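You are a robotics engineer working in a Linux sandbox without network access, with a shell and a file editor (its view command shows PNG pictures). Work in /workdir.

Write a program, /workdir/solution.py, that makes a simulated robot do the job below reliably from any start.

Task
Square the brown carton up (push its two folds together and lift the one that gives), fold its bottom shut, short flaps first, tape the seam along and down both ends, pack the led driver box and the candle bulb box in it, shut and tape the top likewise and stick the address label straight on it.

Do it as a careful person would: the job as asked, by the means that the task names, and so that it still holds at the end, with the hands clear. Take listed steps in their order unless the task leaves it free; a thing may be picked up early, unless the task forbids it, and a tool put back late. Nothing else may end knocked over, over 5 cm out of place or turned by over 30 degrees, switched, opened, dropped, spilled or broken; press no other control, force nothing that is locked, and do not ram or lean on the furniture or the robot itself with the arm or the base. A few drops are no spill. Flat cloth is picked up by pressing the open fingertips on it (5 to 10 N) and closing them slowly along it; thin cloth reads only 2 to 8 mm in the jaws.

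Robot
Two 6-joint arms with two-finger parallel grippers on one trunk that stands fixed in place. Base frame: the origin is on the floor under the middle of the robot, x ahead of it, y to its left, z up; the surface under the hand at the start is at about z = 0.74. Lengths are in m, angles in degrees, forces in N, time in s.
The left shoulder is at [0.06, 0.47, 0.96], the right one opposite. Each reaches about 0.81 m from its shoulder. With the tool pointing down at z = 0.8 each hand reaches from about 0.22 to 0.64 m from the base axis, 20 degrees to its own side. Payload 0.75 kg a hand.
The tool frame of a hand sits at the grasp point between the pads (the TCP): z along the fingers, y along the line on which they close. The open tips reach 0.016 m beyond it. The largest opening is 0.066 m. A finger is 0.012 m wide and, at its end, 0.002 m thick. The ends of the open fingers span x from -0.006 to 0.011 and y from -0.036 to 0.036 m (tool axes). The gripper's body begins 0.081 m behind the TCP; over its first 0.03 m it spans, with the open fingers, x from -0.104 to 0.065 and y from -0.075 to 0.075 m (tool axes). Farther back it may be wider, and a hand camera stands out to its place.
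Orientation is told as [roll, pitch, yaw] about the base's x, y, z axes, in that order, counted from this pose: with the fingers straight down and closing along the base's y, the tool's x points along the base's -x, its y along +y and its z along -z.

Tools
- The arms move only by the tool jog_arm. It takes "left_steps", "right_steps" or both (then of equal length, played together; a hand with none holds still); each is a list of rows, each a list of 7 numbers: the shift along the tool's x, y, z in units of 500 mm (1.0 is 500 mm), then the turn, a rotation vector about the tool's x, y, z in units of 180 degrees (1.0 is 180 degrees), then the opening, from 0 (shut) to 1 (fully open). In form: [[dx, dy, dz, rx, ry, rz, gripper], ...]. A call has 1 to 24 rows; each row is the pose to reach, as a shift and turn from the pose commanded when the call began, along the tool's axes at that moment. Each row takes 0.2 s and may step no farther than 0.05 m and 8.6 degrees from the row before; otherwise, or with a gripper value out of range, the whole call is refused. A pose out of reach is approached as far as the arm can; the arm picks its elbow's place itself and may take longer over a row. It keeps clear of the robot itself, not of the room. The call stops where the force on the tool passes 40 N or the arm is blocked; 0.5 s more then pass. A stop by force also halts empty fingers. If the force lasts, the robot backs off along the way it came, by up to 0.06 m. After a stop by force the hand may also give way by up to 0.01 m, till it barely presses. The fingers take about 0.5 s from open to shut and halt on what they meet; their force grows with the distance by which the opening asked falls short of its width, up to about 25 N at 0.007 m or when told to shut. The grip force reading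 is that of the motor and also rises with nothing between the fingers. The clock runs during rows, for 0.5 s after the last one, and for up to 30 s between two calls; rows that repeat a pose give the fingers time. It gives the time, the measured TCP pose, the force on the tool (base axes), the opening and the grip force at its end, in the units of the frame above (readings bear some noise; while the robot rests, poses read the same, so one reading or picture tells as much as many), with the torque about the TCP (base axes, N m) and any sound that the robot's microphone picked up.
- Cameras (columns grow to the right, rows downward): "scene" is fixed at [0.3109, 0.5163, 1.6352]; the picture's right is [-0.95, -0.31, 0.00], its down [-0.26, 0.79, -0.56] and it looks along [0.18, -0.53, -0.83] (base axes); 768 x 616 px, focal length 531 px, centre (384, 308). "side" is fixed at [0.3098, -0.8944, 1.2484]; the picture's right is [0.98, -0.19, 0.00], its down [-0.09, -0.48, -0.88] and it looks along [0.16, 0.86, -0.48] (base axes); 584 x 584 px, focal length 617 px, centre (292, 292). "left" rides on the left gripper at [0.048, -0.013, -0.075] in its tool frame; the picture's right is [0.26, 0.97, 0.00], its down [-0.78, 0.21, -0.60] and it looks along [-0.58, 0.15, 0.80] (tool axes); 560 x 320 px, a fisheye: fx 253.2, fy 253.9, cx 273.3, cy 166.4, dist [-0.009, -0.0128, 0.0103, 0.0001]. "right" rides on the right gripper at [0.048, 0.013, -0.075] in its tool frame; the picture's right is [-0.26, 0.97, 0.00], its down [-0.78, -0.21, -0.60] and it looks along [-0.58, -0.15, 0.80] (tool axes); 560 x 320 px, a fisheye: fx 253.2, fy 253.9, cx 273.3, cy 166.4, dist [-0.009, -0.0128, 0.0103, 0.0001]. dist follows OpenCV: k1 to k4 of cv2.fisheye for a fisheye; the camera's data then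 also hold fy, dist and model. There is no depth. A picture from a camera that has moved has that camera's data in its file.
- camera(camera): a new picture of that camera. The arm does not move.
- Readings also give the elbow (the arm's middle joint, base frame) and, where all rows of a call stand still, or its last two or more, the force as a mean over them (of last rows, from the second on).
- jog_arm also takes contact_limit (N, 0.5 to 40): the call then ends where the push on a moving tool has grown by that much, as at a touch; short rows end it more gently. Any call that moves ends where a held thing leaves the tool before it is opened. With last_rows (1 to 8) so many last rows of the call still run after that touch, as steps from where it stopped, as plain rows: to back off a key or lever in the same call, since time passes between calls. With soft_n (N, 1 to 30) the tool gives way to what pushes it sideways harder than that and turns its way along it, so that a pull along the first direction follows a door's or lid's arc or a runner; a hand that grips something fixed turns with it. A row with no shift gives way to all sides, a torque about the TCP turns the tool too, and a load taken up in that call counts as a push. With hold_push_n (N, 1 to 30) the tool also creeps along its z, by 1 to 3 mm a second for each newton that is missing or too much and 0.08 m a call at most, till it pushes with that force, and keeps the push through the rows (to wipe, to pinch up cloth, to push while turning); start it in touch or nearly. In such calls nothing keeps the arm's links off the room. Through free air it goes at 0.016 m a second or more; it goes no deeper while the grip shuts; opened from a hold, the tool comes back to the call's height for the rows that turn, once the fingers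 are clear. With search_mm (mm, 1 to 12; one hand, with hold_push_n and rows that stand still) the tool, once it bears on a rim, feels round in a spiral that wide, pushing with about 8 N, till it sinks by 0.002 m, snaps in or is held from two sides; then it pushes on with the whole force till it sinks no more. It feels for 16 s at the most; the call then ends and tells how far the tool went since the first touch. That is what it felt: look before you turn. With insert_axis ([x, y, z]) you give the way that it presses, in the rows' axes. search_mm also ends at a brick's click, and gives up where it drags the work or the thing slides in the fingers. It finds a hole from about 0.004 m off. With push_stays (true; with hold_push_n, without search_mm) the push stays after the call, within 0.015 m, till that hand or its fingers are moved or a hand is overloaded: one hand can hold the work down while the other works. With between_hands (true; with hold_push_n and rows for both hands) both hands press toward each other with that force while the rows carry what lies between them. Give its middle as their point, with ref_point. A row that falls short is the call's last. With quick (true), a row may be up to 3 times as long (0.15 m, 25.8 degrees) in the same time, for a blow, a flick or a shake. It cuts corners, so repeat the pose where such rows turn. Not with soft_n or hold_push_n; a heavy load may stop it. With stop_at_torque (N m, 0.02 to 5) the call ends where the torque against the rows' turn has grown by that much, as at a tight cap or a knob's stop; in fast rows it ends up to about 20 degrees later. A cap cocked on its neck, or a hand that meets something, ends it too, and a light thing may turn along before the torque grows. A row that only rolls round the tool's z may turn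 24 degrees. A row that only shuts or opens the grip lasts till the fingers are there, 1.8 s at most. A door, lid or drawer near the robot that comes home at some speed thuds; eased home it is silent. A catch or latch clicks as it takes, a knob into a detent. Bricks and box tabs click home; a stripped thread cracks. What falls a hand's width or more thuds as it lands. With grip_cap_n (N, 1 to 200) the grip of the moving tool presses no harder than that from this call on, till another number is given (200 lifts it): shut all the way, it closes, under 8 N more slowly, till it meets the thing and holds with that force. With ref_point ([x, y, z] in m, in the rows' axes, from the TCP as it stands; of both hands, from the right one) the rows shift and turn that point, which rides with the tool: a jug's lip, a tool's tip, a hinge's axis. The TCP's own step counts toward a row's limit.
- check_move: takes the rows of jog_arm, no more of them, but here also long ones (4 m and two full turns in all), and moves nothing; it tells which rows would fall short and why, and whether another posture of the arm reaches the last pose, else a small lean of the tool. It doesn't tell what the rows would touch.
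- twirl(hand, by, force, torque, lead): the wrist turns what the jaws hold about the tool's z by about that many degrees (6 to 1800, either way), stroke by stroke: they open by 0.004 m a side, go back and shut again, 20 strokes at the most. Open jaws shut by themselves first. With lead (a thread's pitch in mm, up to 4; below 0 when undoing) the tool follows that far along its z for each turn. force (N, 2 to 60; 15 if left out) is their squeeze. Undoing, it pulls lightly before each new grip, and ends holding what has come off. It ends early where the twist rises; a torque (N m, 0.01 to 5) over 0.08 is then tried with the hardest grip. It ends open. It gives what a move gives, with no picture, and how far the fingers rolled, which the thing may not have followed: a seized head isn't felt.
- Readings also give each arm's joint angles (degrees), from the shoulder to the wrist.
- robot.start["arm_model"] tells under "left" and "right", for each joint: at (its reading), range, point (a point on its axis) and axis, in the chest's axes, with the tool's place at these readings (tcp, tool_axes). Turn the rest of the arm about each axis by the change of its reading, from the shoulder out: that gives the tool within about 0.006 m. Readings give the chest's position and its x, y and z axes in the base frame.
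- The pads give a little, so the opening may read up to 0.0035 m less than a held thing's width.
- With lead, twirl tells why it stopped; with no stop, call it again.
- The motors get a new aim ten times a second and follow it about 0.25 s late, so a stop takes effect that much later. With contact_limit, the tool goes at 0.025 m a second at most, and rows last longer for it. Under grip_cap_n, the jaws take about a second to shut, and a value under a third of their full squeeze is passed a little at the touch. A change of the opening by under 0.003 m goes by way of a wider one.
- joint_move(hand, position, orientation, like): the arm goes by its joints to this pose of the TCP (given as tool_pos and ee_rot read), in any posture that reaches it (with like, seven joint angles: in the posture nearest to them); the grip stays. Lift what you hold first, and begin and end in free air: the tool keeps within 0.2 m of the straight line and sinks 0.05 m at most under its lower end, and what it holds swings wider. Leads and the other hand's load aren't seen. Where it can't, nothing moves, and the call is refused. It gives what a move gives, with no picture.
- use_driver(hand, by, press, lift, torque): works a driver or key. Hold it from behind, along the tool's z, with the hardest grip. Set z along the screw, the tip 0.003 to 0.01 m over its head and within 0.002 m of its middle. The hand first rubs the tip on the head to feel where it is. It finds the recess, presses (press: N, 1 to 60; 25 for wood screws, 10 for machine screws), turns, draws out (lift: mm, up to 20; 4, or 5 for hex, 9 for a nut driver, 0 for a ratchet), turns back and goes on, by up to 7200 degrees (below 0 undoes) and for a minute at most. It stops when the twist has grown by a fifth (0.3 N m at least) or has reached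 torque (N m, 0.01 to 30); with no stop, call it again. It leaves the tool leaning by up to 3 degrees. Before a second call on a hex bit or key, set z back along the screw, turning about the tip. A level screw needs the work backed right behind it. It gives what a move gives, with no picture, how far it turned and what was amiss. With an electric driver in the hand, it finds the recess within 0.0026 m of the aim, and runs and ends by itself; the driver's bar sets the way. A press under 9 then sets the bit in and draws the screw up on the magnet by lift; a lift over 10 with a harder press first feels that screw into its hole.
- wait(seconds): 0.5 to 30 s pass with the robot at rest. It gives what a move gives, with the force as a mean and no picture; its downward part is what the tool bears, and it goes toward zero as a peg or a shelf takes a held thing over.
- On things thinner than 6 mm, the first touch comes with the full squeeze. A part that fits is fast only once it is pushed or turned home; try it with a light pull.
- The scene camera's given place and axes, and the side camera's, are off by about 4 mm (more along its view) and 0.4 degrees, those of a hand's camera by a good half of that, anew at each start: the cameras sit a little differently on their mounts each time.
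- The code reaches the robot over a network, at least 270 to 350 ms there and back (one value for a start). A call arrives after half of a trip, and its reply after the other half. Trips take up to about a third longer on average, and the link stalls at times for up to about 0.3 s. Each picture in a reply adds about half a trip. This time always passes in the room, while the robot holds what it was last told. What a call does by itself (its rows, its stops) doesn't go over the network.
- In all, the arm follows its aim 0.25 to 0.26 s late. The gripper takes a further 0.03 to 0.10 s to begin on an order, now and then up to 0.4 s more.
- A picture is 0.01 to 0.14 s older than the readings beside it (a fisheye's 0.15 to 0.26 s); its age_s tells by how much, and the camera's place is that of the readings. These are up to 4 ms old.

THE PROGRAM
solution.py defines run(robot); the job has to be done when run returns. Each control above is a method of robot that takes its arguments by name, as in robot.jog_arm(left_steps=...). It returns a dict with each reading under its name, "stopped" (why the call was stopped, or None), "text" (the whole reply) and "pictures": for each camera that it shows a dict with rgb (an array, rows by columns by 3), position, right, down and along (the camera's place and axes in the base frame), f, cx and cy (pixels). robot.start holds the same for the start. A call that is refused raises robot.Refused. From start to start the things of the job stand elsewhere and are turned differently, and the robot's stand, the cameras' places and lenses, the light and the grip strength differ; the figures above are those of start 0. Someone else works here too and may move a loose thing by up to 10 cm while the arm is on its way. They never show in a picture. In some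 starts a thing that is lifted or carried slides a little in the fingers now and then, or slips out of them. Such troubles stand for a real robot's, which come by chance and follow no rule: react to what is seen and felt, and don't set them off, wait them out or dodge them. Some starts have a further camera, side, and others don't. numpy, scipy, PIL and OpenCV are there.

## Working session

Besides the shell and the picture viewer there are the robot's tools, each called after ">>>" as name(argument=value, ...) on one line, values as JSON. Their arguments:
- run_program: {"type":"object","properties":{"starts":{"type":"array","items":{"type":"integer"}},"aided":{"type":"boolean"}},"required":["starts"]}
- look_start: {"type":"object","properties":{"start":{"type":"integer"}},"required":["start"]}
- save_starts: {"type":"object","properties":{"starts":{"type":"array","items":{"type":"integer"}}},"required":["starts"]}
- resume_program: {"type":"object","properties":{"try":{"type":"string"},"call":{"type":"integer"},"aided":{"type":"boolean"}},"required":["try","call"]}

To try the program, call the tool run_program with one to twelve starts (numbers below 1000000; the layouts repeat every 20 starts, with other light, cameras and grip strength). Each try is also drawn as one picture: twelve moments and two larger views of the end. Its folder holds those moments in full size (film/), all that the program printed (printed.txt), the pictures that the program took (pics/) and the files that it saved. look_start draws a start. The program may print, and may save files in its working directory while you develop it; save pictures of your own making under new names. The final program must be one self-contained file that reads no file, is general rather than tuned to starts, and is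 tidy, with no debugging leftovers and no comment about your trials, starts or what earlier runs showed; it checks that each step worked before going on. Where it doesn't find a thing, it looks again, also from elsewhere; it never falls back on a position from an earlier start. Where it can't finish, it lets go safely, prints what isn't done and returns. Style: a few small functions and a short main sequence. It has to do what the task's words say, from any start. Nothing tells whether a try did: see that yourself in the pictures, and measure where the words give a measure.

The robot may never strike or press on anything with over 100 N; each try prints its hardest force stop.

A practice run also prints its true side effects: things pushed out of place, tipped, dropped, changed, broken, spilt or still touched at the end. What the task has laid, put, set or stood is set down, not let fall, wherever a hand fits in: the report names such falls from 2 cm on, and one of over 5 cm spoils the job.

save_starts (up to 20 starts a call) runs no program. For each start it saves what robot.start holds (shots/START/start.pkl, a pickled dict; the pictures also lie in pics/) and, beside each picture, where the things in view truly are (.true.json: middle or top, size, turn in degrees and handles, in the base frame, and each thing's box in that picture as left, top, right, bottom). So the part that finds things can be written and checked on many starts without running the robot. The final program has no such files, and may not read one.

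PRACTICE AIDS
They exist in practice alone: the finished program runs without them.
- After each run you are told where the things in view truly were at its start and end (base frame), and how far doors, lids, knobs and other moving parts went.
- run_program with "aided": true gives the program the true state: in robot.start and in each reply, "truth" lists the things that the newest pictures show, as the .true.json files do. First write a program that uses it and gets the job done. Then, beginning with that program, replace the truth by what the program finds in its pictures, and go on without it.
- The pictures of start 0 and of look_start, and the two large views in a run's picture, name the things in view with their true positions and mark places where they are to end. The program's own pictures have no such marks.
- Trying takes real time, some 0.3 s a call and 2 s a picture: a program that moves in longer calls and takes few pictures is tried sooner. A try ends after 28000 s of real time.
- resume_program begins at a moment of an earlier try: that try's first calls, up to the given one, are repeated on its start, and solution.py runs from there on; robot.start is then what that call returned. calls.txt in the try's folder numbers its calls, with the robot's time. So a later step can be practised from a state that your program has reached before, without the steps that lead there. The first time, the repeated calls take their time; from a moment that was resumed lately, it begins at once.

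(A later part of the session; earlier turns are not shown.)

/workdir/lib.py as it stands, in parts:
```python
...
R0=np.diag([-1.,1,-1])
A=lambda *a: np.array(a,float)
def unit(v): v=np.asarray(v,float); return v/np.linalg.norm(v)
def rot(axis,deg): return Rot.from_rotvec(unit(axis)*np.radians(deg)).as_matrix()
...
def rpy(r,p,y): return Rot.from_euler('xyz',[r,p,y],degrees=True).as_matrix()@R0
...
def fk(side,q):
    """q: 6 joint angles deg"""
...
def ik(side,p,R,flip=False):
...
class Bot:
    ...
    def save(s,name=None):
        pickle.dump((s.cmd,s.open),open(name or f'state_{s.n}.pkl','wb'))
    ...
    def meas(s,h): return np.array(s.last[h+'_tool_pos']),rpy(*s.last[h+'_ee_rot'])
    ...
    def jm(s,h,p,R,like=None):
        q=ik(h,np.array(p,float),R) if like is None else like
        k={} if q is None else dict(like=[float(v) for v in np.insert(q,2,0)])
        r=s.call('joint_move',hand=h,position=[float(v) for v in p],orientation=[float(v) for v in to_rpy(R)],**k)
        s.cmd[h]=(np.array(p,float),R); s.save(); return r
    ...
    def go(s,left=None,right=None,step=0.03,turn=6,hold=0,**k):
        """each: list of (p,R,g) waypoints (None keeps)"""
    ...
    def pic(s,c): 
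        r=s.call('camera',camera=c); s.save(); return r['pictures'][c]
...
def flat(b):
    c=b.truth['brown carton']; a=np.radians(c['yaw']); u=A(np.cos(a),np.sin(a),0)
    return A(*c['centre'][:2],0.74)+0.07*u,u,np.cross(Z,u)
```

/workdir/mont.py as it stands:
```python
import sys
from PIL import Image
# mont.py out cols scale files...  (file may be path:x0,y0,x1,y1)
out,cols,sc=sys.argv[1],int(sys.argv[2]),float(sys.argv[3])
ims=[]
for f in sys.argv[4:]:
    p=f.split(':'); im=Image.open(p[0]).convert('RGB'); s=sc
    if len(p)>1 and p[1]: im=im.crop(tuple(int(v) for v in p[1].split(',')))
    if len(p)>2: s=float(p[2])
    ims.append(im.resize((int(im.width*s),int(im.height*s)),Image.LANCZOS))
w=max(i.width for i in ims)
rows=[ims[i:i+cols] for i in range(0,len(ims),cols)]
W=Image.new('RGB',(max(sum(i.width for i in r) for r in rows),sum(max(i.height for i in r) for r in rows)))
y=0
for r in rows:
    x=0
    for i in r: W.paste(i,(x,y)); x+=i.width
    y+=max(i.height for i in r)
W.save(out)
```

View /workdir/v/a.png

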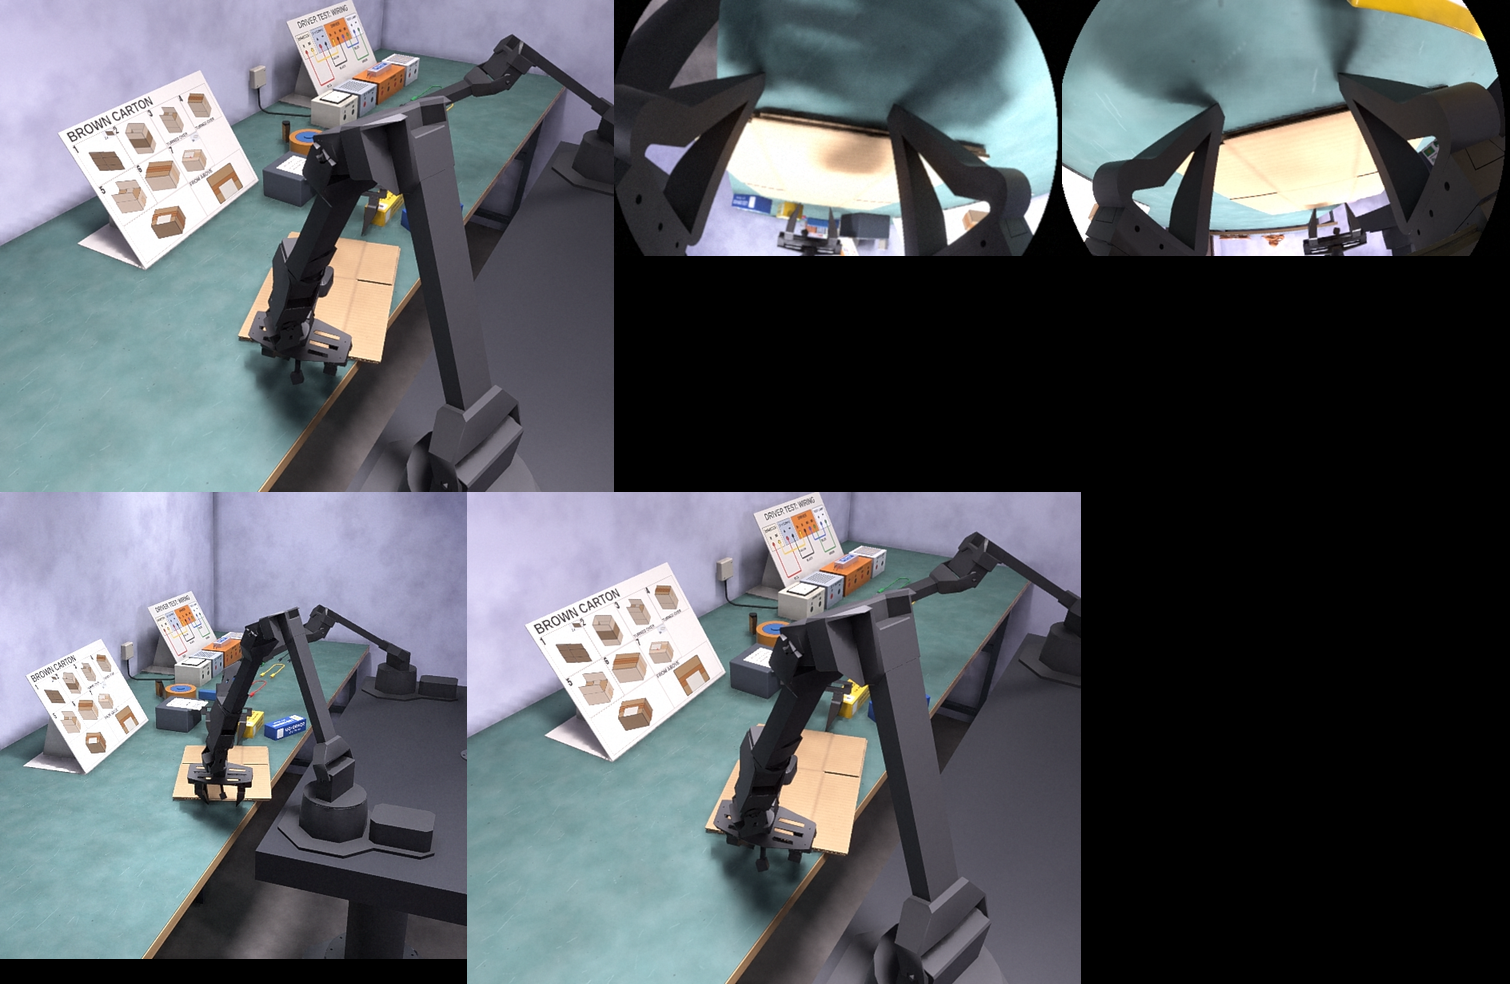

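```bash
cd /workdir; cat > solution.py <<'E'
import sys; sys.path.insert(0,'/workdir')
from lib import *
def run(robot):
    b=Bot(robot); rng=np.random.default_rng(0); D=[]
    home={'left':A(0.4,0.3,1.0),'right':A(0.4,-0.3,1.0)}
    for h in home: b.jm(h,home[h],R0)
    for i in range(90):
        W={}
        big=i%6==0
        for h in home:
            while True:
                if big: p=home[h]+rng.uniform(-1,1,3)*A(.1,.12,.07); R=rpy(*rng.uniform(-1,1,3)*A(35,35,60))
                else:
                    s=rng.choice([0.002,0.006,0.02]); p=b.cmd[h][0]+rng.normal(size=3)*s; R=Rot.from_rotvec(rng.normal(size=3)*s*3).as_matrix()@b.cmd[h][1]
                q=ik(h,p,R)
                if q is not None and q[4]>25 and q[4]<115 and q[2]>35 and p[2]>0.92: break
            W[h]=(p,R)
        prev={h:b.cmd[h] for h in home}
        r=b.go(**W)
        for h in home: D.append((h,i,prev[h],b.cmd[h],b.q(h),b.meas(h),r[h+'_ft_force'],r[h+'_ft_torque'],r['time']))
    pickle.dump(D,open('D.pkl','wb'))
E
```

```text
(no output)
```

>>> run_program(starts=[12,4])

```text
start 12: the program ran to its end; ended at 143 s after 92 calls; force stops 0; side effects: none; picture: runs/005_start12/film.png
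truly, at the start (base frame, m): brown carton middle [0.481, 0.231, 0.742], turned 110.0 degrees; led driver box middle [0.354, -0.21, 0.76], turned 61.0 degrees; brown carton inside top [0.523, 0.247, 0.813], turned 110.0 degrees; candle bulb box middle [0.464, -0.198, 0.76], turned -86.0 degrees; address label middle [0.663, -0.159, 0.815], turned -88.0 degrees; brown carton left top flap middle [0.414, 0.174, 0.748], turned to 0.0 degrees (shut 90.0, open 0.0); brown carton front top flap middle [0.4, 0.201, 0.742], turned to 0.0 degrees (shut 90.0, open 0.0); brown carton back top flap middle [0.352, 0.332, 0.751], turned to 0.0 degrees (shut 90.0, open 0.0); brown carton left wall middle [0.492, 0.203, 0.748], turned to 2.0 degrees (shut 90.0, open 0.0); brown carton right top flap middle [0.345, 0.362, 0.744], turned to -0.0 degrees (shut 90.0, open 0.0); brown carton back wall middle [0.432, 0.362, 0.751], turned to 178.0 degrees (shut 90.0, open 0.0); brown carton right wall middle [0.422, 0.391, 0.744], turned to 2.0 degrees (shut 90.0, open 0.0); brown carton left bottom flap middle [0.569, 0.232, 0.748], turned to 0.0 degrees (shut 90.0, open 0.0); brown carton front bottom flap middle [0.562, 0.261, 0.742], turned to 0.0 degrees (shut 90.0, open 0.0); brown carton back bottom flap middle [0.513, 0.392, 0.751], turned to 0.0 degrees (shut 90.0, open 0.0); brown carton right bottom flap middle [0.499, 0.419, 0.744], turned to -0.0 degrees (shut 90.0, open 0.0)
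truly, at the end (base frame, m): led driver box middle [0.354, -0.21, 0.76], turned 61.0 degrees; brown carton inside top [0.523, 0.247, 0.813], turned 110.0 degrees; candle bulb box middle [0.464, -0.198, 0.76], turned -86.0 degrees; address label middle [0.663, -0.159, 0.815], turned -88.0 degrees; red banana plug middle [0.569, -0.511, 0.746], turned 0.0 degrees; red banana plug middle [0.611, -0.511, 0.746], turned 0.0 degrees; brown carton back wall middle [0.432, 0.362, 0.751], turned to 178.0 degrees (shut 90.0, open 0.0); brown carton left wall middle [0.492, 0.203, 0.748], turned to 2.0 degrees (shut 90.0, open 0.0); brown carton back bottom flap middle [0.513, 0.392, 0.751], turned to 0.0 degrees (shut 90.0, open 0.0); brown carton back top flap middle [0.352, 0.332, 0.751], turned to 0.0 degrees (shut 90.0, open 0.0); brown carton front bottom flap middle [0.562, 0.261, 0.742], turned to 0.0 degrees (shut 90.0, open 0.0); brown carton right wall middle [0.422, 0.391, 0.744], turned to 2.0 degrees (shut 90.0, open 0.0); brown carton left bottom flap middle [0.569, 0.232, 0.748], turned to 0.0 degrees (shut 90.0, open 0.0); brown carton front top flap middle [0.4, 0.201, 0.742], turned to 0.0 degrees (shut 90.0, open 0.0); brown carton left top flap middle [0.414, 0.174, 0.748], turned to 0.0 degrees (shut 90.0, open 0.0); brown carton right bottom flap middle [0.499, 0.419, 0.744], turned to -0.0 degrees (shut 90.0, open 0.0)
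truly, parts that move: brown carton left top flap turns from 90 (shut) to 0 (open) degrees: 0 at the start, 0 to 0 on the way, 0 at the end; brown carton front top flap turns from 90 (shut) to 0 (open) degrees: 0 at the start, 0 to 0 on the way, 0 at the end; brown carton back top flap turns from 90 (shut) to 0 (open) degrees: 0 at the start, 0 to 0 on the way, 0 at the end; brown carton left wall turns from 90 (shut) to 0 (open) degrees: 2 at the start, 2 to 2 on the way, 2 at the end; brown carton right top flap turns from 90 (shut) to 0 (open) degrees: -0 at the start, -0 to -0 on the way, -0 at the end; brown carton back wall turns from 90 (shut) to 0 (open) degrees: 178 at the start, 178 to 178 on the way, 178 at the end; brown carton right wall turns from 90 (shut) to 0 (open) degrees: 2 at the start, 2 to 2 on the way, 2 at the end; brown carton left bottom flap turns from 90 (shut) to 0 (open) degrees: 0 at the start, 0 to 0 on the way, 0 at the end

start 4: the program ran to its end; ended at 138 s after 92 calls; force stops 0; side effects: none; picture: runs/005_start4/film.png
truly, at the start (base frame, m): brown carton middle [0.454, 0.242, 0.742], turned -23.0 degrees; led driver box middle [0.339, -0.249, 0.76], turned 137.0 degrees; brown carton inside top [0.437, 0.201, 0.813], turned -23.0 degrees; candle bulb box middle [0.468, -0.105, 0.76], turned -86.0 degrees; address label middle [0.588, -0.107, 0.815], turned -117.0 degrees; brown carton left bottom flap middle [0.394, 0.178, 0.748], turned to 0.0 degrees (shut 90.0, open 0.0); brown carton front bottom flap middle [0.42, 0.162, 0.742], turned to 0.0 degrees (shut 90.0, open 0.0); brown carton left wall middle [0.427, 0.254, 0.748], turned to 2.0 degrees (shut 90.0, open 0.0); brown carton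 back bottom flap middle [0.549, 0.107, 0.751], turned to 0.0 degrees (shut 90.0, open 0.0); label feeder middle [0.611, -0.119, 0.777], turned -117.0 degrees; brown carton left top flap middle [0.459, 0.329, 0.748], turned to 0.0 degrees (shut 90.0, open 0.0); brown carton right bottom flap middle [0.578, 0.099, 0.744], turned to -0.0 degrees (shut 90.0, open 0.0); brown carton front top flap middle [0.488, 0.321, 0.742], turned to 0.0 degrees (shut 90.0, open 0.0); brown carton back wall middle [0.583, 0.187, 0.751], turned to 178.0 degrees (shut 90.0, open 0.0); brown carton back top flap middle [0.617, 0.266, 0.751], turned to 0.0 degrees (shut 90.0, open 0.0); blue tape gun middle [0.613, -0.334, 0.769], turned 5.0 degrees
truly, at the end (base frame, m): brown carton middle [0.454, 0.242, 0.742], turned -23.0 degrees; led driver box middle [0.339, -0.249, 0.76], turned 137.0 degrees; brown carton inside top [0.437, 0.201, 0.813], turned -23.0 degrees; candle bulb box middle [0.468, -0.105, 0.76], turned -86.0 degrees; address label middle [0.588, -0.107, 0.815], turned -117.0 degrees; red banana plug middle [0.519, -0.461, 0.746], turned 0.0 degrees; red banana plug middle [0.561, -0.461, 0.746], turned 0.0 degrees; red patch lead middle [0.54, -0.573, 0.742]; brown carton left top flap middle [0.459, 0.329, 0.748], turned to 0.0 degrees (shut 90.0, open 0.0); brown carton left wall middle [0.427, 0.254, 0.748], turned to 2.0 degrees (shut 90.0, open 0.0); brown carton front top flap middle [0.488, 0.321, 0.742], turned to 0.0 degrees (shut 90.0, open 0.0); blue banana plug middle [0.609, -0.571, 0.746], turned 0.0 degrees; blue tape gun middle [0.613, -0.334, 0.769], turned 5.0 degrees; brown carton left bottom flap middle [0.394, 0.178, 0.748], turned to 0.0 degrees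 (shut 90.0, open 0.0); brown carton front bottom flap middle [0.42, 0.162, 0.742], turned to 0.0 degrees (shut 90.0, open 0.0); brown carton back top flap middle [0.617, 0.266, 0.751], turned to 0.0 degrees (shut 90.0, open 0.0)
truly, parts that move: brown carton left bottom flap turns from 90 (shut) to 0 (open) degrees: 0 at the start, 0 to 0 on the way, 0 at the end; brown carton front bottom flap turns from 90 (shut) to 0 (open) degrees: 0 at the start, 0 to 0 on the way, 0 at the end; brown carton left wall turns from 90 (shut) to 0 (open) degrees: 2 at the start, 2 to 2 on the way, 2 at the end; brown carton back bottom flap turns from 90 (shut) to 0 (open) degrees: 0 at the start, 0 to 0 on the way, 0 at the end; brown carton left top flap turns from 90 (shut) to 0 (open) degrees: 0 at the start, 0 to 0 on the way, 0 at the end; brown carton right bottom flap turns from 90 (shut) to 0 (open) degrees: -0 at the start, -0 to -0 on the way, -0 at the end; brown carton front top flap turns from 90 (shut) to 0 (open) degrees: 0 at the start, 0 to 0 on the way, 0 at the end; brown carton back wall turns from 90 (shut) to 0 (open) degrees: 178 at the start, 178 to 178 on the way, 178 at the end
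```

```bash
cd /workdir; cat > an1.py <<'E'
from lib import *
def jac(h,q):
    p,R,_=fk(h,q); J=np.zeros((6,6))
    for j in range(6):
        d=np.zeros(6); d[j]=0.01; p2,R2,_=fk(h,q+d)
        J[:3,j]=(p2-p)/np.radians(0.01); J[3:,j]=Rot.from_matrix(R2@R.T).as_rotvec()/np.radians(0.01)
    return J
for run in ('005_start12','005_start4'):
  D=pickle.load(open(f'runs/{run}/D.pkl','rb'))
  for h in ('left','right'):
    E=[];DQ=[];T=[];Q=[]
    for hh,i,prev,cmd,q,m,F,M,t in D:
        if hh!=h: continue
        qc=ik(h,*cmd); qm=ik(h,*m); qp=ik(h,*prev)
        E.append(qm-qc); DQ.append(qc-qp); T.append(jac(h,qm).T@np.r_[F,M]); Q.append(qm)
    E,DQ,T,Q=map(np.array,(E,DQ,T,Q))
    print(run,h)
    for j in range(6):
        pos=DQ[:,j]>1.5; neg=DQ[:,j]<-1.5
        k=np.polyfit(np.radians(E[:,j]),T[:,j],1); res=T[:,j]-np.polyval(k,np.radians(E[:,j]))
        print(j,'pos %.2f+-%.2f neg %.2f+-%.2f'%(E[pos,j].mean(),E[pos,j].std(),E[neg,j].mean(),E[neg,j].std()),'K %.1f b %.2f res %.2f'%(k[0],k[1],res.std()),'Trange %.2f %.2f'%(T[:,j].min(),T[:,j].max()))
E
python3 an1.py
```

```text
005_start12 left
0 pos -0.12+-0.09 neg 0.13+-0.20 K -6.1 b 0.02 res 0.54 Trange -1.67 1.57
1 pos 0.18+-0.23 neg 1.44+-0.34 K -2.6 b 0.35 res 0.73 Trange -1.42 2.16
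2 pos -0.16+-0.30 neg 1.09+-0.31 K 173.5 b -1.36 res 1.28 Trange -3.86 3.23
3 pos -0.29+-0.18 neg 0.26+-0.35 K -5.2 b 0.03 res 0.23 Trange -0.51 0.53
4 pos -0.38+-0.26 neg 0.17+-0.28 K -61.2 b -0.22 res 1.37 Trange -3.20 2.24
5 pos -0.25+-0.27 neg 0.33+-0.27 K 0.7 b -0.01 res 0.03 Trange -0.09 0.08
005_start12 right
0 pos -0.09+-0.18 neg 0.21+-0.16 K 21.2 b 0.13 res 0.50 Trange -1.28 1.79
1 pos 0.24+-0.49 neg 1.48+-0.36 K -0.2 b 0.28 res 0.61 Trange -1.46 1.83
2 pos -0.11+-0.41 neg 1.13+-0.43 K 166.7 b -1.37 res 1.13 Trange -3.74 3.17
3 pos -0.31+-0.10 neg 0.28+-0.19 K 9.3 b -0.05 res 0.18 Trange -0.56 0.38
4 pos -0.45+-0.32 neg 0.27+-0.31 K -104.6 b -0.16 res 1.12 Trange -2.51 2.24
5 pos -0.19+-0.25 neg 0.29+-0.23 K -0.8 b -0.01 res 0.03 Trange -0.08 0.07
005_start4 left
0 pos -0.11+-0.16 neg 0.13+-0.18 K -3.1 b 0.01 res 0.57 Trange -1.18 1.56
1 pos 0.19+-0.21 neg 1.41+-0.32 K -4.8 b 0.41 res 0.80 Trange -1.72 2.28
2 pos -0.14+-0.24 neg 1.07+-0.26 K 197.1 b -1.62 res 1.01 Trange -3.68 3.32
3 pos -0.24+-0.18 neg 0.17+-0.30 K -11.1 b 0.01 res 0.24 Trange -0.49 0.49
4 pos -0.31+-0.18 neg 0.25+-0.28 K -92.6 b -0.16 res 1.30 Trange -3.23 2.76
5 pos -0.17+-0.31 neg 0.24+-0.21 K 0.5 b -0.00 res 0.03 Trange -0.07 0.07
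005_start4 right
0 pos -0.13+-0.19 neg 0.13+-0.16 K 39.5 b 0.11 res 0.49 Trange -1.02 1.67
1 pos 0.33+-0.43 neg 1.44+-0.30 K 7.6 b 0.19 res 0.57 Trange -1.38 1.88
2 pos 0.01+-0.27 neg 0.94+-0.32 K 196.2 b -1.54 res 0.91 Trange -2.96 3.13
3 pos -0.39+-0.17 neg 0.22+-0.19 K 5.0 b -0.04 res 0.19 Trange -0.47 0.52
4 pos -0.39+-0.20 neg 0.24+-0.21 K -117.2 b -0.24 res 0.98 Trange -2.28 1.68
5 pos -0.18+-0.25 neg 0.32+-0.14 K 0.2 b -0.00 res 0.03 Trange -0.09 0.08
```

```bash
cd /workdir; cat > an2.py <<'E'
from lib import *
def grav(h,q):
    p,R,pts=fk(h,q); s=1 if h=='right' else -1
    d=A(np.cos(np.radians(q[0]*s)),np.sin(np.radians(q[0]*s)),0)
    return (pts[1]-pts[0])@d,(pts[2]-pts[1])@d,R[:,2]@d
for run in ('005_start12','005_start4'):
  D=pickle.load(open(f'runs/{run}/D.pkl','rb'))
  for h in ('left','right'):
    S=[d for d in D if d[0]==h]
    QC=np.array([ik(h,*d[3]) for d in S]); QM=np.array([ik(h,*d[5]) for d in S]); G=np.array([grav(h,q) for q in QM])
    print(run,h)
    for j in range(6):
        def pred(x):
            b=x[0]+(G@x[2:5] if j in(1,2) else 0); d=x[1]+(G@x[5:8] if j in (1,2) else 0)
            b=b+0*QC[:,j]; d=d+0*b
            return np.clip(QM[:-1,j],(QC[:,j]+b-d)[1:],(QC[:,j]+b+d)[1:])
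        r=least_squares(lambda x:np.r_[pred(x)-QM[1:,j],0.05*x[2:]],[0.3,0.3,0,0,0,0,0,0],loss='soft_l1',f_scale=0.1)
        e=pred(r.x)-QM[1:,j]
        print(j,np.round(r.x,2),'rms %.2f med %.2f'%(e.std(),np.median(abs(e))))
    if run.endswith('4') and h=='right':
        for i in range(30): print(np.round(QC[i+1]-QC[i],1),np.round(QM[i+1]-QC[i+1],2))
E
python3 an2.py
```

```text
005_start12 left
0 [-0.01  0.2   0.    0.    0.    0.    0.    0.  ] rms 0.14 med 0.08
1 [-0.21  0.41  3.24  2.6  -0.01  1.63  0.57 -0.  ] rms 0.18 med 0.08
2 [-0.33  0.46  0.18  2.72  0.29  0.42  0.37  0.08] rms 0.27 med 0.12
3 [0.   0.26 0.   0.   0.   0.   0.   0.  ] rms 0.22 med 0.11
4 [-0.08  0.26  0.    0.    0.    0.    0.    0.  ] rms 0.25 med 0.16
5 [0.02 0.29 0.   0.   0.   0.   0.   0.  ] rms 0.21 med 0.13
005_start12 right
0 [0.05 0.17 0.   0.   0.   0.   0.   0.  ] rms 0.14 med 0.08
1 [ 0.2  -0.11  2.88  1.23 -0.06  2.08  2.04  0.06] rms 0.26 med 0.06
2 [-0.29 -1.2  -0.38  2.95  0.38 -0.38  6.51 -0.14] rms 0.34 med 0.12
3 [0.   0.26 0.   0.   0.   0.   0.   0.  ] rms 0.18 med 0.11
4 [-0.09  0.35  0.    0.    0.    0.    0.    0.  ] rms 0.27 med 0.16
5 [0.06 0.22 0.   0.   0.   0.   0.   0.  ] rms 0.21 med 0.13
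005_start4 left
0 [-0.02  0.16  0.    0.    0.    0.    0.    0.  ] rms 0.15 med 0.08
1 [0.34 0.23 3.22 0.63 0.15 1.   1.26 0.04] rms 0.17 med 0.07
2 [0.44 0.33 0.2  0.08 0.25 0.62 0.77 0.24] rms 0.21 med 0.11
3 [-0.04  0.21  0.    0.    0.    0.    0.    0.  ] rms 0.20 med 0.12
4 [-0.01  0.27  0.    0.    0.    0.    0.    0.  ] rms 0.23 med 0.13
5 [-0.01  0.21  0.    0.    0.    0.    0.    0.  ] rms 0.21 med 0.12
005_start4 right
0 [0.01 0.17 0.   0.   0.   0.   0.   0.  ] rms 0.13 med 0.08
1 [ 0.2   0.23  4.09  0.85  0.27  1.47  0.93 -0.05] rms 0.21 med 0.07
2 [ 0.31  0.44 -1.18  0.99 -0.07 -0.03  0.17 -0.12] rms 0.24 med 0.13
3 [-0.02  0.27  0.    0.    0.    0.    0.    0.  ] rms 0.17 med 0.11
4 [-0.06  0.31  0.    0.    0.    0.    0.    0.  ] rms 0.20 med 0.13
5 [0.03 0.24 0.   0.   0.   0.   0.   0.  ] rms 0.20 med 0.12
[ -1.5   3.6 -10.7  -3.9   9.8   1.6] [ 0.02  0.1   1.2   0.27 -0.44 -0.44]
[ 0.5 -0.4  0.5  0.2 -1.   0.2] [-0.24  0.57  0.52 -0.12  0.12  0.01]
[ 1.2  1.4 -7.5  5.3  7.5  3.9] [-0.27  0.11  1.1  -0.33 -0.21 -0.17]
[ 0.  -0.2  0.2 -0.4  0.5  0.7] [-0.23  0.45  0.62 -0.11 -0.25 -0.32]
[ 0.1  0.   0.5  0.7 -1.1 -0.5] [-0.23  0.38  0.15 -0.33  0.22 -0.01]
[ 21.   20.9 -30.4 -65.1  40.1 -91.8] [-0.21  1.93  0.01  0.36  0.28  0.29]
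[-0.2  0.4  5.9 -2.8 -3.4 -2.2] [ 0.03  1.54 -0.02  0.52  0.24  0.4 ]
[-0.2 -0.1  0.1 -0.1 -0.2 -0.4] [ 0.19  1.61 -0.04  0.53  0.35  0.37]
[-0.1 -0.5  1.  -0.5 -0.7  0.3] [ 0.23  1.88 -0.09  0.31  0.34 -0.08]
[ 0.6  3.7 -6.5 -1.5  4.6 -2.8] [-0.21  0.2   1.17  0.49 -0.38  0.32]
[ 1.1  0.   0.4 -0.1  0.   2. ] [-0.06  0.5   0.37  0.21 -0.11 -0.48]
[-20.3 -40.5  42.3  30.5 -41.3   1.6] [ 0.49  1.08  0.12 -0.65  0.4   0.49]
[-1.  -1.6  5.8  1.3 -5.7  0.8] [ 0.29  1.14  0.11 -0.2   0.17  0.04]
[-1.1  0.2  0.7  1.4 -2.8 -0.6] [ 0.41  0.93  0.09 -0.67  0.35  0.52]
[ 0.1  0.2  0.2 -0.   0.1  0.1] [ 0.11  0.71  0.2  -0.   -0.08  0.12]
[ 16.4   3.6  -2.9 -15.2   3.2  17.8] [ 0.12  0.36  0.74  0.23 -0.26  0.39]
[ 1.3 -0.2 -0.3 -1.4  1.   2. ] [-0.02  0.53  0.75  0.28 -0.29  0.07]
[  8.3  37.1 -33.7  13.4  56.2   7.6] [-0.26  0.37  0.54 -0.27 -0.3  -0.43]
[-0.1 -1.6  2.7  1.3 -3.3  0.4] [-0.14  1.93 -0.38 -0.16  0.44 -0.33]
[ 0.7  0.4 -1.1  0.1  0.6  1.2] [-0.25  1.31  0.73 -0.08 -0.19 -0.14]
[-0.1 -0.3  3.6 -0.  -4.1  1.4] [-0.12  1.56 -0.53 -0.04  0.73 -0.11]
[-0.1  1.1 -1.4 -1.   1.9 -1.4] [-0.02  0.55  0.66  0.28 -0.24  0.2 ]
[-0.1  0.1  0.1 -0.2  0.2 -0.2] [ 0.12  0.4   0.58  0.14 -0.07  0.04]
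[  1.5 -31.9  23.3  -6.2 -43.2  33.9] [-0.1   1.06  0.3   0.14  0.17 -0.01]
[ 1.3 -0.8 -0.8 -0.8  1.7  2.7] [-0.06  0.94  0.99  0.12 -0.34 -0.17]
[ 5.2  2.9 -3.2 -0.7  2.2  2.1] [-0.11  0.05  1.31  0.22 -0.41 -0.18]
[-0.9 -0.7  1.6  0.8 -1.5 -0.3] [ 0.38  0.74  0.2  -0.41  0.13  0.5 ]
[-4.2  2.2  3.1 -1.4 -2.8 -0.7] [0.3  0.11 0.32 0.23 0.01 0.18]
[-2.8 -0.1 -2.9  4.8  6.3 -1. ] [ 0.23  0.28  1.21 -0.08 -0.53  0.1 ]
[-29.9  28.8 -32.3  13.4  39.7   7.8] [ 0.04  0.34  0.9  -0.28 -0.4  -0.47]
```

```bash
cd /workdir; cat > solution.py <<'E'
import sys; sys.path.insert(0,'/workdir')
from lib import *
def run(robot):
    b=Bot(robot); rng=np.random.default_rng(1); D=[]
    o,u,v=flat(b)
    park={'left':A(0.3,0.5,1.05),'right':A(0.3,-0.5,1.05)}
    for h in park: b.jm(h,park[h],R0)
    D.append(('scene',b.pic('scene'),None,None,None)); D.append(('side',b.pic('side'),None,None,None))
    for h in park:
        s=1 if h=='left' else -1; P=[]
        while len(P)<22:
            R=rot(Z,rng.uniform(-180,180))@rot(Y,rng.uniform(-60,30))@rot(X,rng.uniform(-30,30))@R0
            d=R@unit([-0.45,0.12*s,0.88]); c=o-d*rng.uniform(0.3,0.42); p=c-R@A(0.048,-0.013*s,-0.075)
            q=ik(h,p,R)
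            if q is None or q[4]>115 or q[4]<10 or q[2]<25 or abs(q[3])>120 or abs(q[5])>165 or p[2]<0.9 or c[0]>0.55 or d[2]>-0.6 or (p-0.2*R[:,2])[0]>0.55: continue
            P.append((p,R,q))
        cur=b.q(h)
        while P:
            p,R,q=P.pop(int(np.argmin([np.abs(x[2]-cur).sum() for x in P])))
            try: b.jm(h,p,R)
            except robot.Refused as e: print(e); continue
            D.append((h,b.pic(h),b.meas(h),b.q(h),cur)); cur=b.q(h)
        b.jm(h,park[h],R0)
    pickle.dump((D,b.truth),open('D.pkl','wb'))
E
```

```text
(no output)
```

>>> run_program(starts=[11,10], aided=true)

```text
start 11: the program ran to its end; ended at 106 s after 94 calls; force stops 0; side effects: none; picture: runs/006_start11/film.png
truly, at the start (base frame, m): brown carton middle [0.398, 0.082, 0.742], turned -70.0 degrees; led driver box middle [0.337, -0.233, 0.76], turned -67.0 degrees; brown carton inside top [0.357, 0.066, 0.813], turned -70.0 degrees; candle bulb box middle [0.471, -0.287, 0.76], turned 94.0 degrees; address label middle [0.602, -0.194, 0.815], turned -62.0 degrees; brown carton left bottom flap middle [0.311, 0.081, 0.748], turned to 0.0 degrees (shut 90.0, open 0.0); brown carton front bottom flap middle [0.318, 0.052, 0.742], turned to 0.0 degrees (shut 90.0, open 0.0); brown carton back bottom flap middle [0.366, -0.079, 0.751], turned to 0.0 degrees (shut 90.0, open 0.0); brown carton left wall middle [0.388, 0.11, 0.748], turned to 2.0 degrees (shut 90.0, open 0.0); brown carton right bottom flap middle [0.38, -0.106, 0.744], turned to -0.0 degrees (shut 90.0, open 0.0); brown carton back wall middle [0.447, -0.049, 0.751], turned to 178.0 degrees (shut 90.0, open 0.0); label feeder middle [0.625, -0.182, 0.777],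 turned -62.0 degrees; brown carton right wall middle [0.458, -0.078, 0.744], turned to 2.0 degrees (shut 90.0, open 0.0); brown carton left top flap middle [0.465, 0.139, 0.748], turned to 0.0 degrees (shut 90.0, open 0.0); brown carton front top flap middle [0.479, 0.112, 0.742], turned to 0.0 degrees (shut 90.0, open 0.0); brown carton back top flap middle [0.528, -0.019, 0.751], turned to 0.0 degrees (shut 90.0, open 0.0)
truly, at the end (base frame, m): brown carton middle [0.398, 0.082, 0.742], turned -70.0 degrees; led driver box middle [0.337, -0.233, 0.76], turned -67.0 degrees; brown carton inside top [0.357, 0.066, 0.813], turned -70.0 degrees; candle bulb box middle [0.471, -0.287, 0.76], turned 94.0 degrees; address label middle [0.602, -0.194, 0.815], turned -62.0 degrees; red banana plug middle [0.519, -0.561, 0.746], turned 0.0 degrees; red banana plug middle [0.561, -0.561, 0.746], turned 0.0 degrees; red patch lead middle [0.54, -0.673, 0.742]
truly, parts that move: brown carton left bottom flap turns from 90 (shut) to 0 (open) degrees: 0 at the start, 0 to 0 on the way, 0 at the end; brown carton front bottom flap turns from 90 (shut) to 0 (open) degrees: 0 at the start, 0 to 0 on the way, 0 at the end; brown carton back bottom flap turns from 90 (shut) to 0 (open) degrees: 0 at the start, 0 to 0 on the way, 0 at the end; brown carton left wall turns from 90 (shut) to 0 (open) degrees: 2 at the start, 2 to 2 on the way, 2 at the end; brown carton right bottom flap turns from 90 (shut) to 0 (open) degrees: -0 at the start, -0 to -0 on the way, -0 at the end; brown carton back wall turns from 90 (shut) to 0 (open) degrees: 178 at the start, 178 to 178 on the way, 178 at the end; brown carton right wall turns from 90 (shut) to 0 (open) degrees: 2 at the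 start, 2 to 2 on the way, 2 at the end; brown carton left top flap turns from 90 (shut) to 0 (open) degrees: 0 at the start, 0 to 0 on the way, 0 at the end

start 10: the program ran to its end; ended at 101 s after 94 calls; force stops 0; side effects: none; picture: runs/006_start10/film.png
truly, at the start (base frame, m): brown carton middle [0.378, 0.083, 0.742], turned 9.0 degrees; led driver box middle [0.314, -0.302, 0.76], turned 55.0 degrees; brown carton inside top [0.385, 0.039, 0.813], turned 9.0 degrees; candle bulb box middle [0.453, -0.313, 0.76], turned 69.0 degrees; address label middle [0.622, -0.304, 0.815], turned -84.0 degrees; brown carton left bottom flap middle [0.362, -0.003, 0.748], turned to 0.0 degrees (shut 90.0, open 0.0); brown carton left wall middle [0.348, 0.078, 0.748], turned to 2.0 degrees (shut 90.0, open 0.0); brown carton front bottom flap middle [0.392, -0.002, 0.742], turned to 0.0 degrees (shut 90.0, open 0.0); brown carton left top flap middle [0.335, 0.16, 0.748], turned to 0.0 degrees (shut 90.0, open 0.0); brown carton front top flap middle [0.364, 0.168, 0.742], turned to 0.0 degrees (shut 90.0, open 0.0); label feeder middle [0.648, -0.301, 0.777], turned -84.0 degrees; brown carton back wall middle [0.516, 0.106, 0.751], turned to 178.0 degrees (shut 90.0, open 0.0); brown carton back bottom flap middle [0.53, 0.021, 0.751], turned to 0.0 degrees (shut 90.0, open 0.0); brown carton back top flap middle [0.502, 0.191, 0.751], turned to 0.0 degrees (shut 90.0, open 0.0); brown carton right bottom flap middle [0.559, 0.03, 0.744], turned to -0.0 degrees (shut 90.0, open 0.0); brown carton right top flap middle [0.532, 0.192, 0.744], turned to -0.0 degrees (shut 90.0, open 0.0)
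truly, at the end (base frame, m): brown carton middle [0.378, 0.083, 0.742], turned 9.0 degrees; led driver box middle [0.314, -0.302, 0.76], turned 55.0 degrees; brown carton inside top [0.385, 0.039, 0.813], turned 9.0 degrees; candle bulb box middle [0.453, -0.313, 0.76], turned 69.0 degrees; address label middle [0.622, -0.304, 0.815], turned -84.0 degrees; red banana plug middle [0.519, -0.611, 0.746], turned 0.0 degrees; red banana plug middle [0.561, -0.611, 0.746], turned 0.0 degrees; red patch lead middle [0.54, -0.723, 0.742]
truly, parts that move: brown carton left bottom flap turns from 90 (shut) to 0 (open) degrees: 0 at the start, 0 to 0 on the way, 0 at the end; brown carton left wall turns from 90 (shut) to 0 (open) degrees: 2 at the start, 2 to 2 on the way, 2 at the end; brown carton front bottom flap turns from 90 (shut) to 0 (open) degrees: 0 at the start, 0 to 0 on the way, 0 at the end; brown carton left top flap turns from 90 (shut) to 0 (open) degrees: 0 at the start, 0 to 0 on the way, 0 at the end; brown carton front top flap turns from 90 (shut) to 0 (open) degrees: 0 at the start, 0 to 0 on the way, 0 at the end; brown carton back wall turns from 90 (shut) to 0 (open) degrees: 178 at the start, 178 to 178 on the way, 178 at the end; brown carton back bottom flap turns from 90 (shut) to 0 (open) degrees: 0 at the start, 0 to 0 on the way, 0 at the end; brown carton back top flap turns from 90 (shut) to 0 (open) degrees: 0 at the start, 0 to 0 on the way, 0 at the end
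```

```bash
cd /workdir; cat runs/006*/log.txt | cut -c1-200; python3 mont.py v/a.png 4 0.65 $(ls runs/006_start11/pics/*t.png | awk 'NR%3==0')
```

```text
(no output)
```

View /workdir/v/a.png

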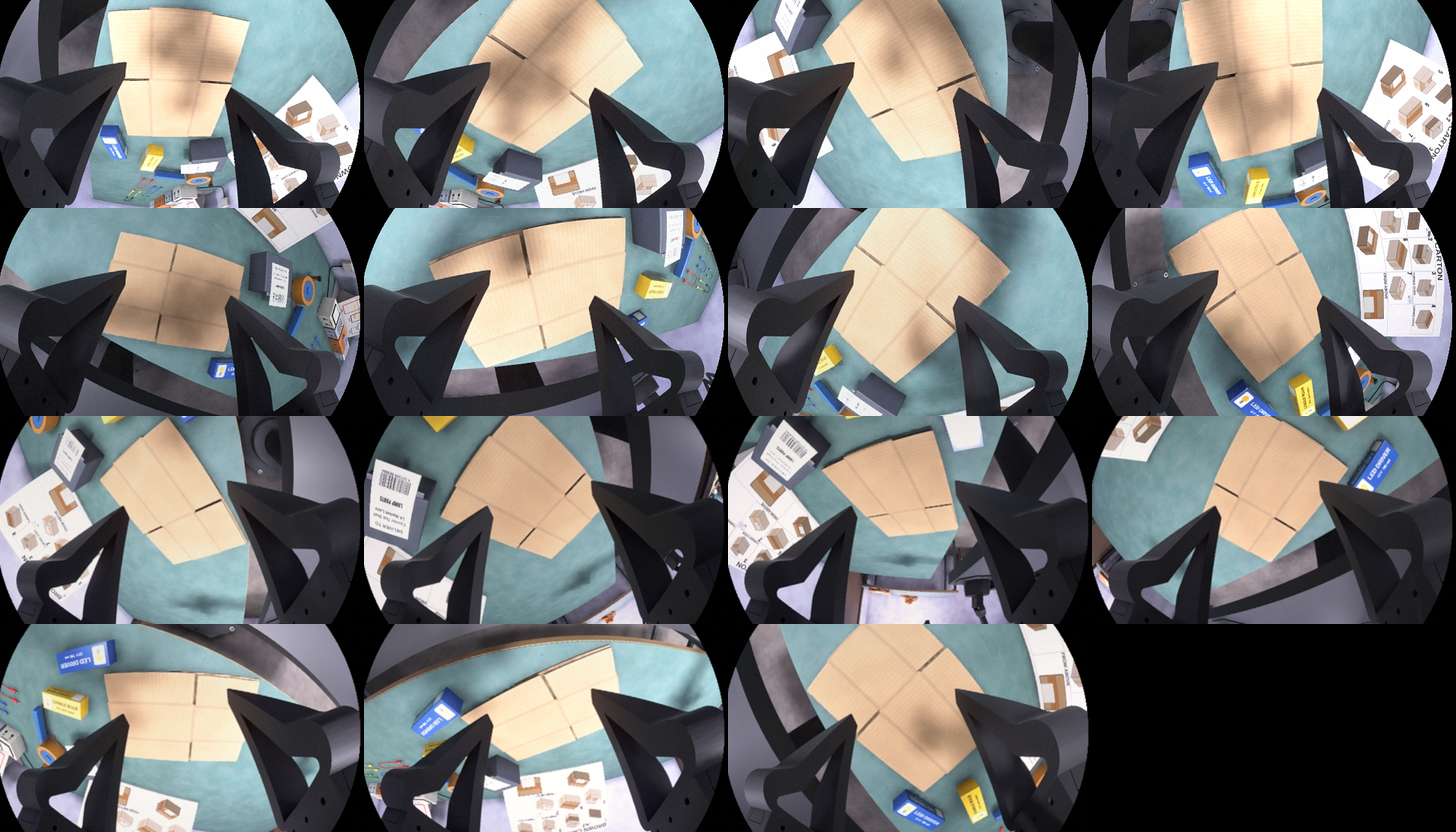

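```bash
cd /workdir; cat > vis.py <<'E'
from lib import *
import cv2
from PIL import Image
class Cam:
    def __init__(s,p):
        s.rgb=np.asarray(p['rgb']); s.p=np.array(p['position'],float)
        M=np.c_[p['right'],p['down'],p['along']]; U,_,V=np.linalg.svd(M); s.R=U@V
        s.f=A(p['f'],p.get('fy',p['f'])); s.c=A(p['cx'],p['cy']); s.k=np.array(p['dist']) if p.get('model')=='fisheye' else None
    def moved(s,x):
        import copy; c=copy.copy(s); c.p=s.p+x[:3]; c.R=Rot.from_rotvec(x[3:6]).as_matrix()@s.R; return c
    def proj(s,P):
        d=(np.asarray(P)-s.p)@s.R
        if s.k is None: return s.c+s.f*d[...,:2]/np.maximum(d[...,2:],1e-3)-0.5
        r=np.linalg.norm(d[...,:2],axis=-1,keepdims=True)+1e-12; t=np.arctan2(r,d[...,2:]); t2=np.minimum(t*t,2.0)
        return s.c+s.f*d[...,:2]/r*t*(1+t2*(s.k[0]+t2*(s.k[1]+t2*(s.k[2]+t2*s.k[3]))))-0.5
    def ray(s,uv):
        m=(np.asarray(uv,float)+0.5-s.c)/s.f
        if s.k is None: d=np.concatenate([m,np.ones_like(m[...,:1])],-1)
        else:
            r=np.linalg.norm(m,axis=-1,keepdims=True)+1e-12; t=r.copy()
            for _ in range(6): t2=t*t; t=r/(1+t2*(s.k[0]+t2*(s.k[1]+t2*(s.k[2]+t2*s.k[3]))))
            d=np.concatenate([m/r*np.sin(t),np.cos(t)],-1)
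        return (d/np.linalg.norm(d,axis=-1,keepdims=True))@s.R.T
    def onz(s,uv,z):
        d=s.ray(uv); return s.p+d*((z-s.p[2])/d[...,2:])
    def rect(s,o,ex,ey,w,h,res,img=None):
        a,b=np.meshgrid((np.arange(round(w/res))+.5)*res-w/2,h/2-(np.arange(round(h/res))+.5)*res)
        uv=s.proj(o+a[...,None]*ex+b[...,None]*ey).astype(np.float32)
        return cv2.remap(s.rgb if img is None else img,uv[...,0],uv[...,1],cv2.INTER_CUBIC)
def loadpic(f):
    p=json.load(open(f[:-4]+'.json')); p['rgb']=np.array(Image.open(f).convert('RGB')); return p
def tile(ims,cols,name='v/a.png'):
    h=max(i.shape[0] for i in ims); w=max(i.shape[1] for i in ims); n=-(-len(ims)//cols)
    W=np.zeros((h*n,w*cols,3),np.uint8)
    for k,i in enumerate(ims): W[k//cols*h:k//cols*h+i.shape[0],k%cols*w:k%cols*w+i.shape[1]]=i if i.ndim==3 else i[...,None]
    Image.fromarray(W).save(name)
def flat_truth(T):
    c=T['brown carton']; a=np.radians(c['yaw']); u=A(np.cos(a),np.sin(a),0)
    return A(*c['centre'][:2],0.74)+0.07*u,u,np.cross(Z,u)
E
python3 - <<'E'
from vis import *
D,T=pickle.load(open('runs/006_start11/D.pkl','rb')); o,u,v=flat_truth(T)
ims=[]
for k in (0,4,8,14,26,32,40,44):
    c=Cam(D[k][1]); im=c.rect(o+0.011*Z,u,v,0.42,0.32,0.001).copy()
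    cv2.rectangle(im,(40,40),(380,280),(255,0,0),1); ims.append(im)
tile(ims,4)
c=Cam(D[0][1]); im=c.rect(o+0.011*Z,u,v,0.38,0.28,0.0004).copy()
for x in range(-180,181,20): cv2.line(im,(int(475+x*2.5),0),(int(475+x*2.5),12),(255,0,0)); cv2.putText(im,str(x),(int(460+x*2.5),25),0,0.4,(255,255,255))
for y in range(-120,121,20): cv2.line(im,(0,int(350-y*2.5)),(12,int(350-y*2.5)),(255,0,0)); cv2.putText(im,str(y),(14,int(354-y*2.5)),0,0.4,(255,255,255))
Image.fromarray(im).save('v/b.png')
E
```

```text
(no output)
```

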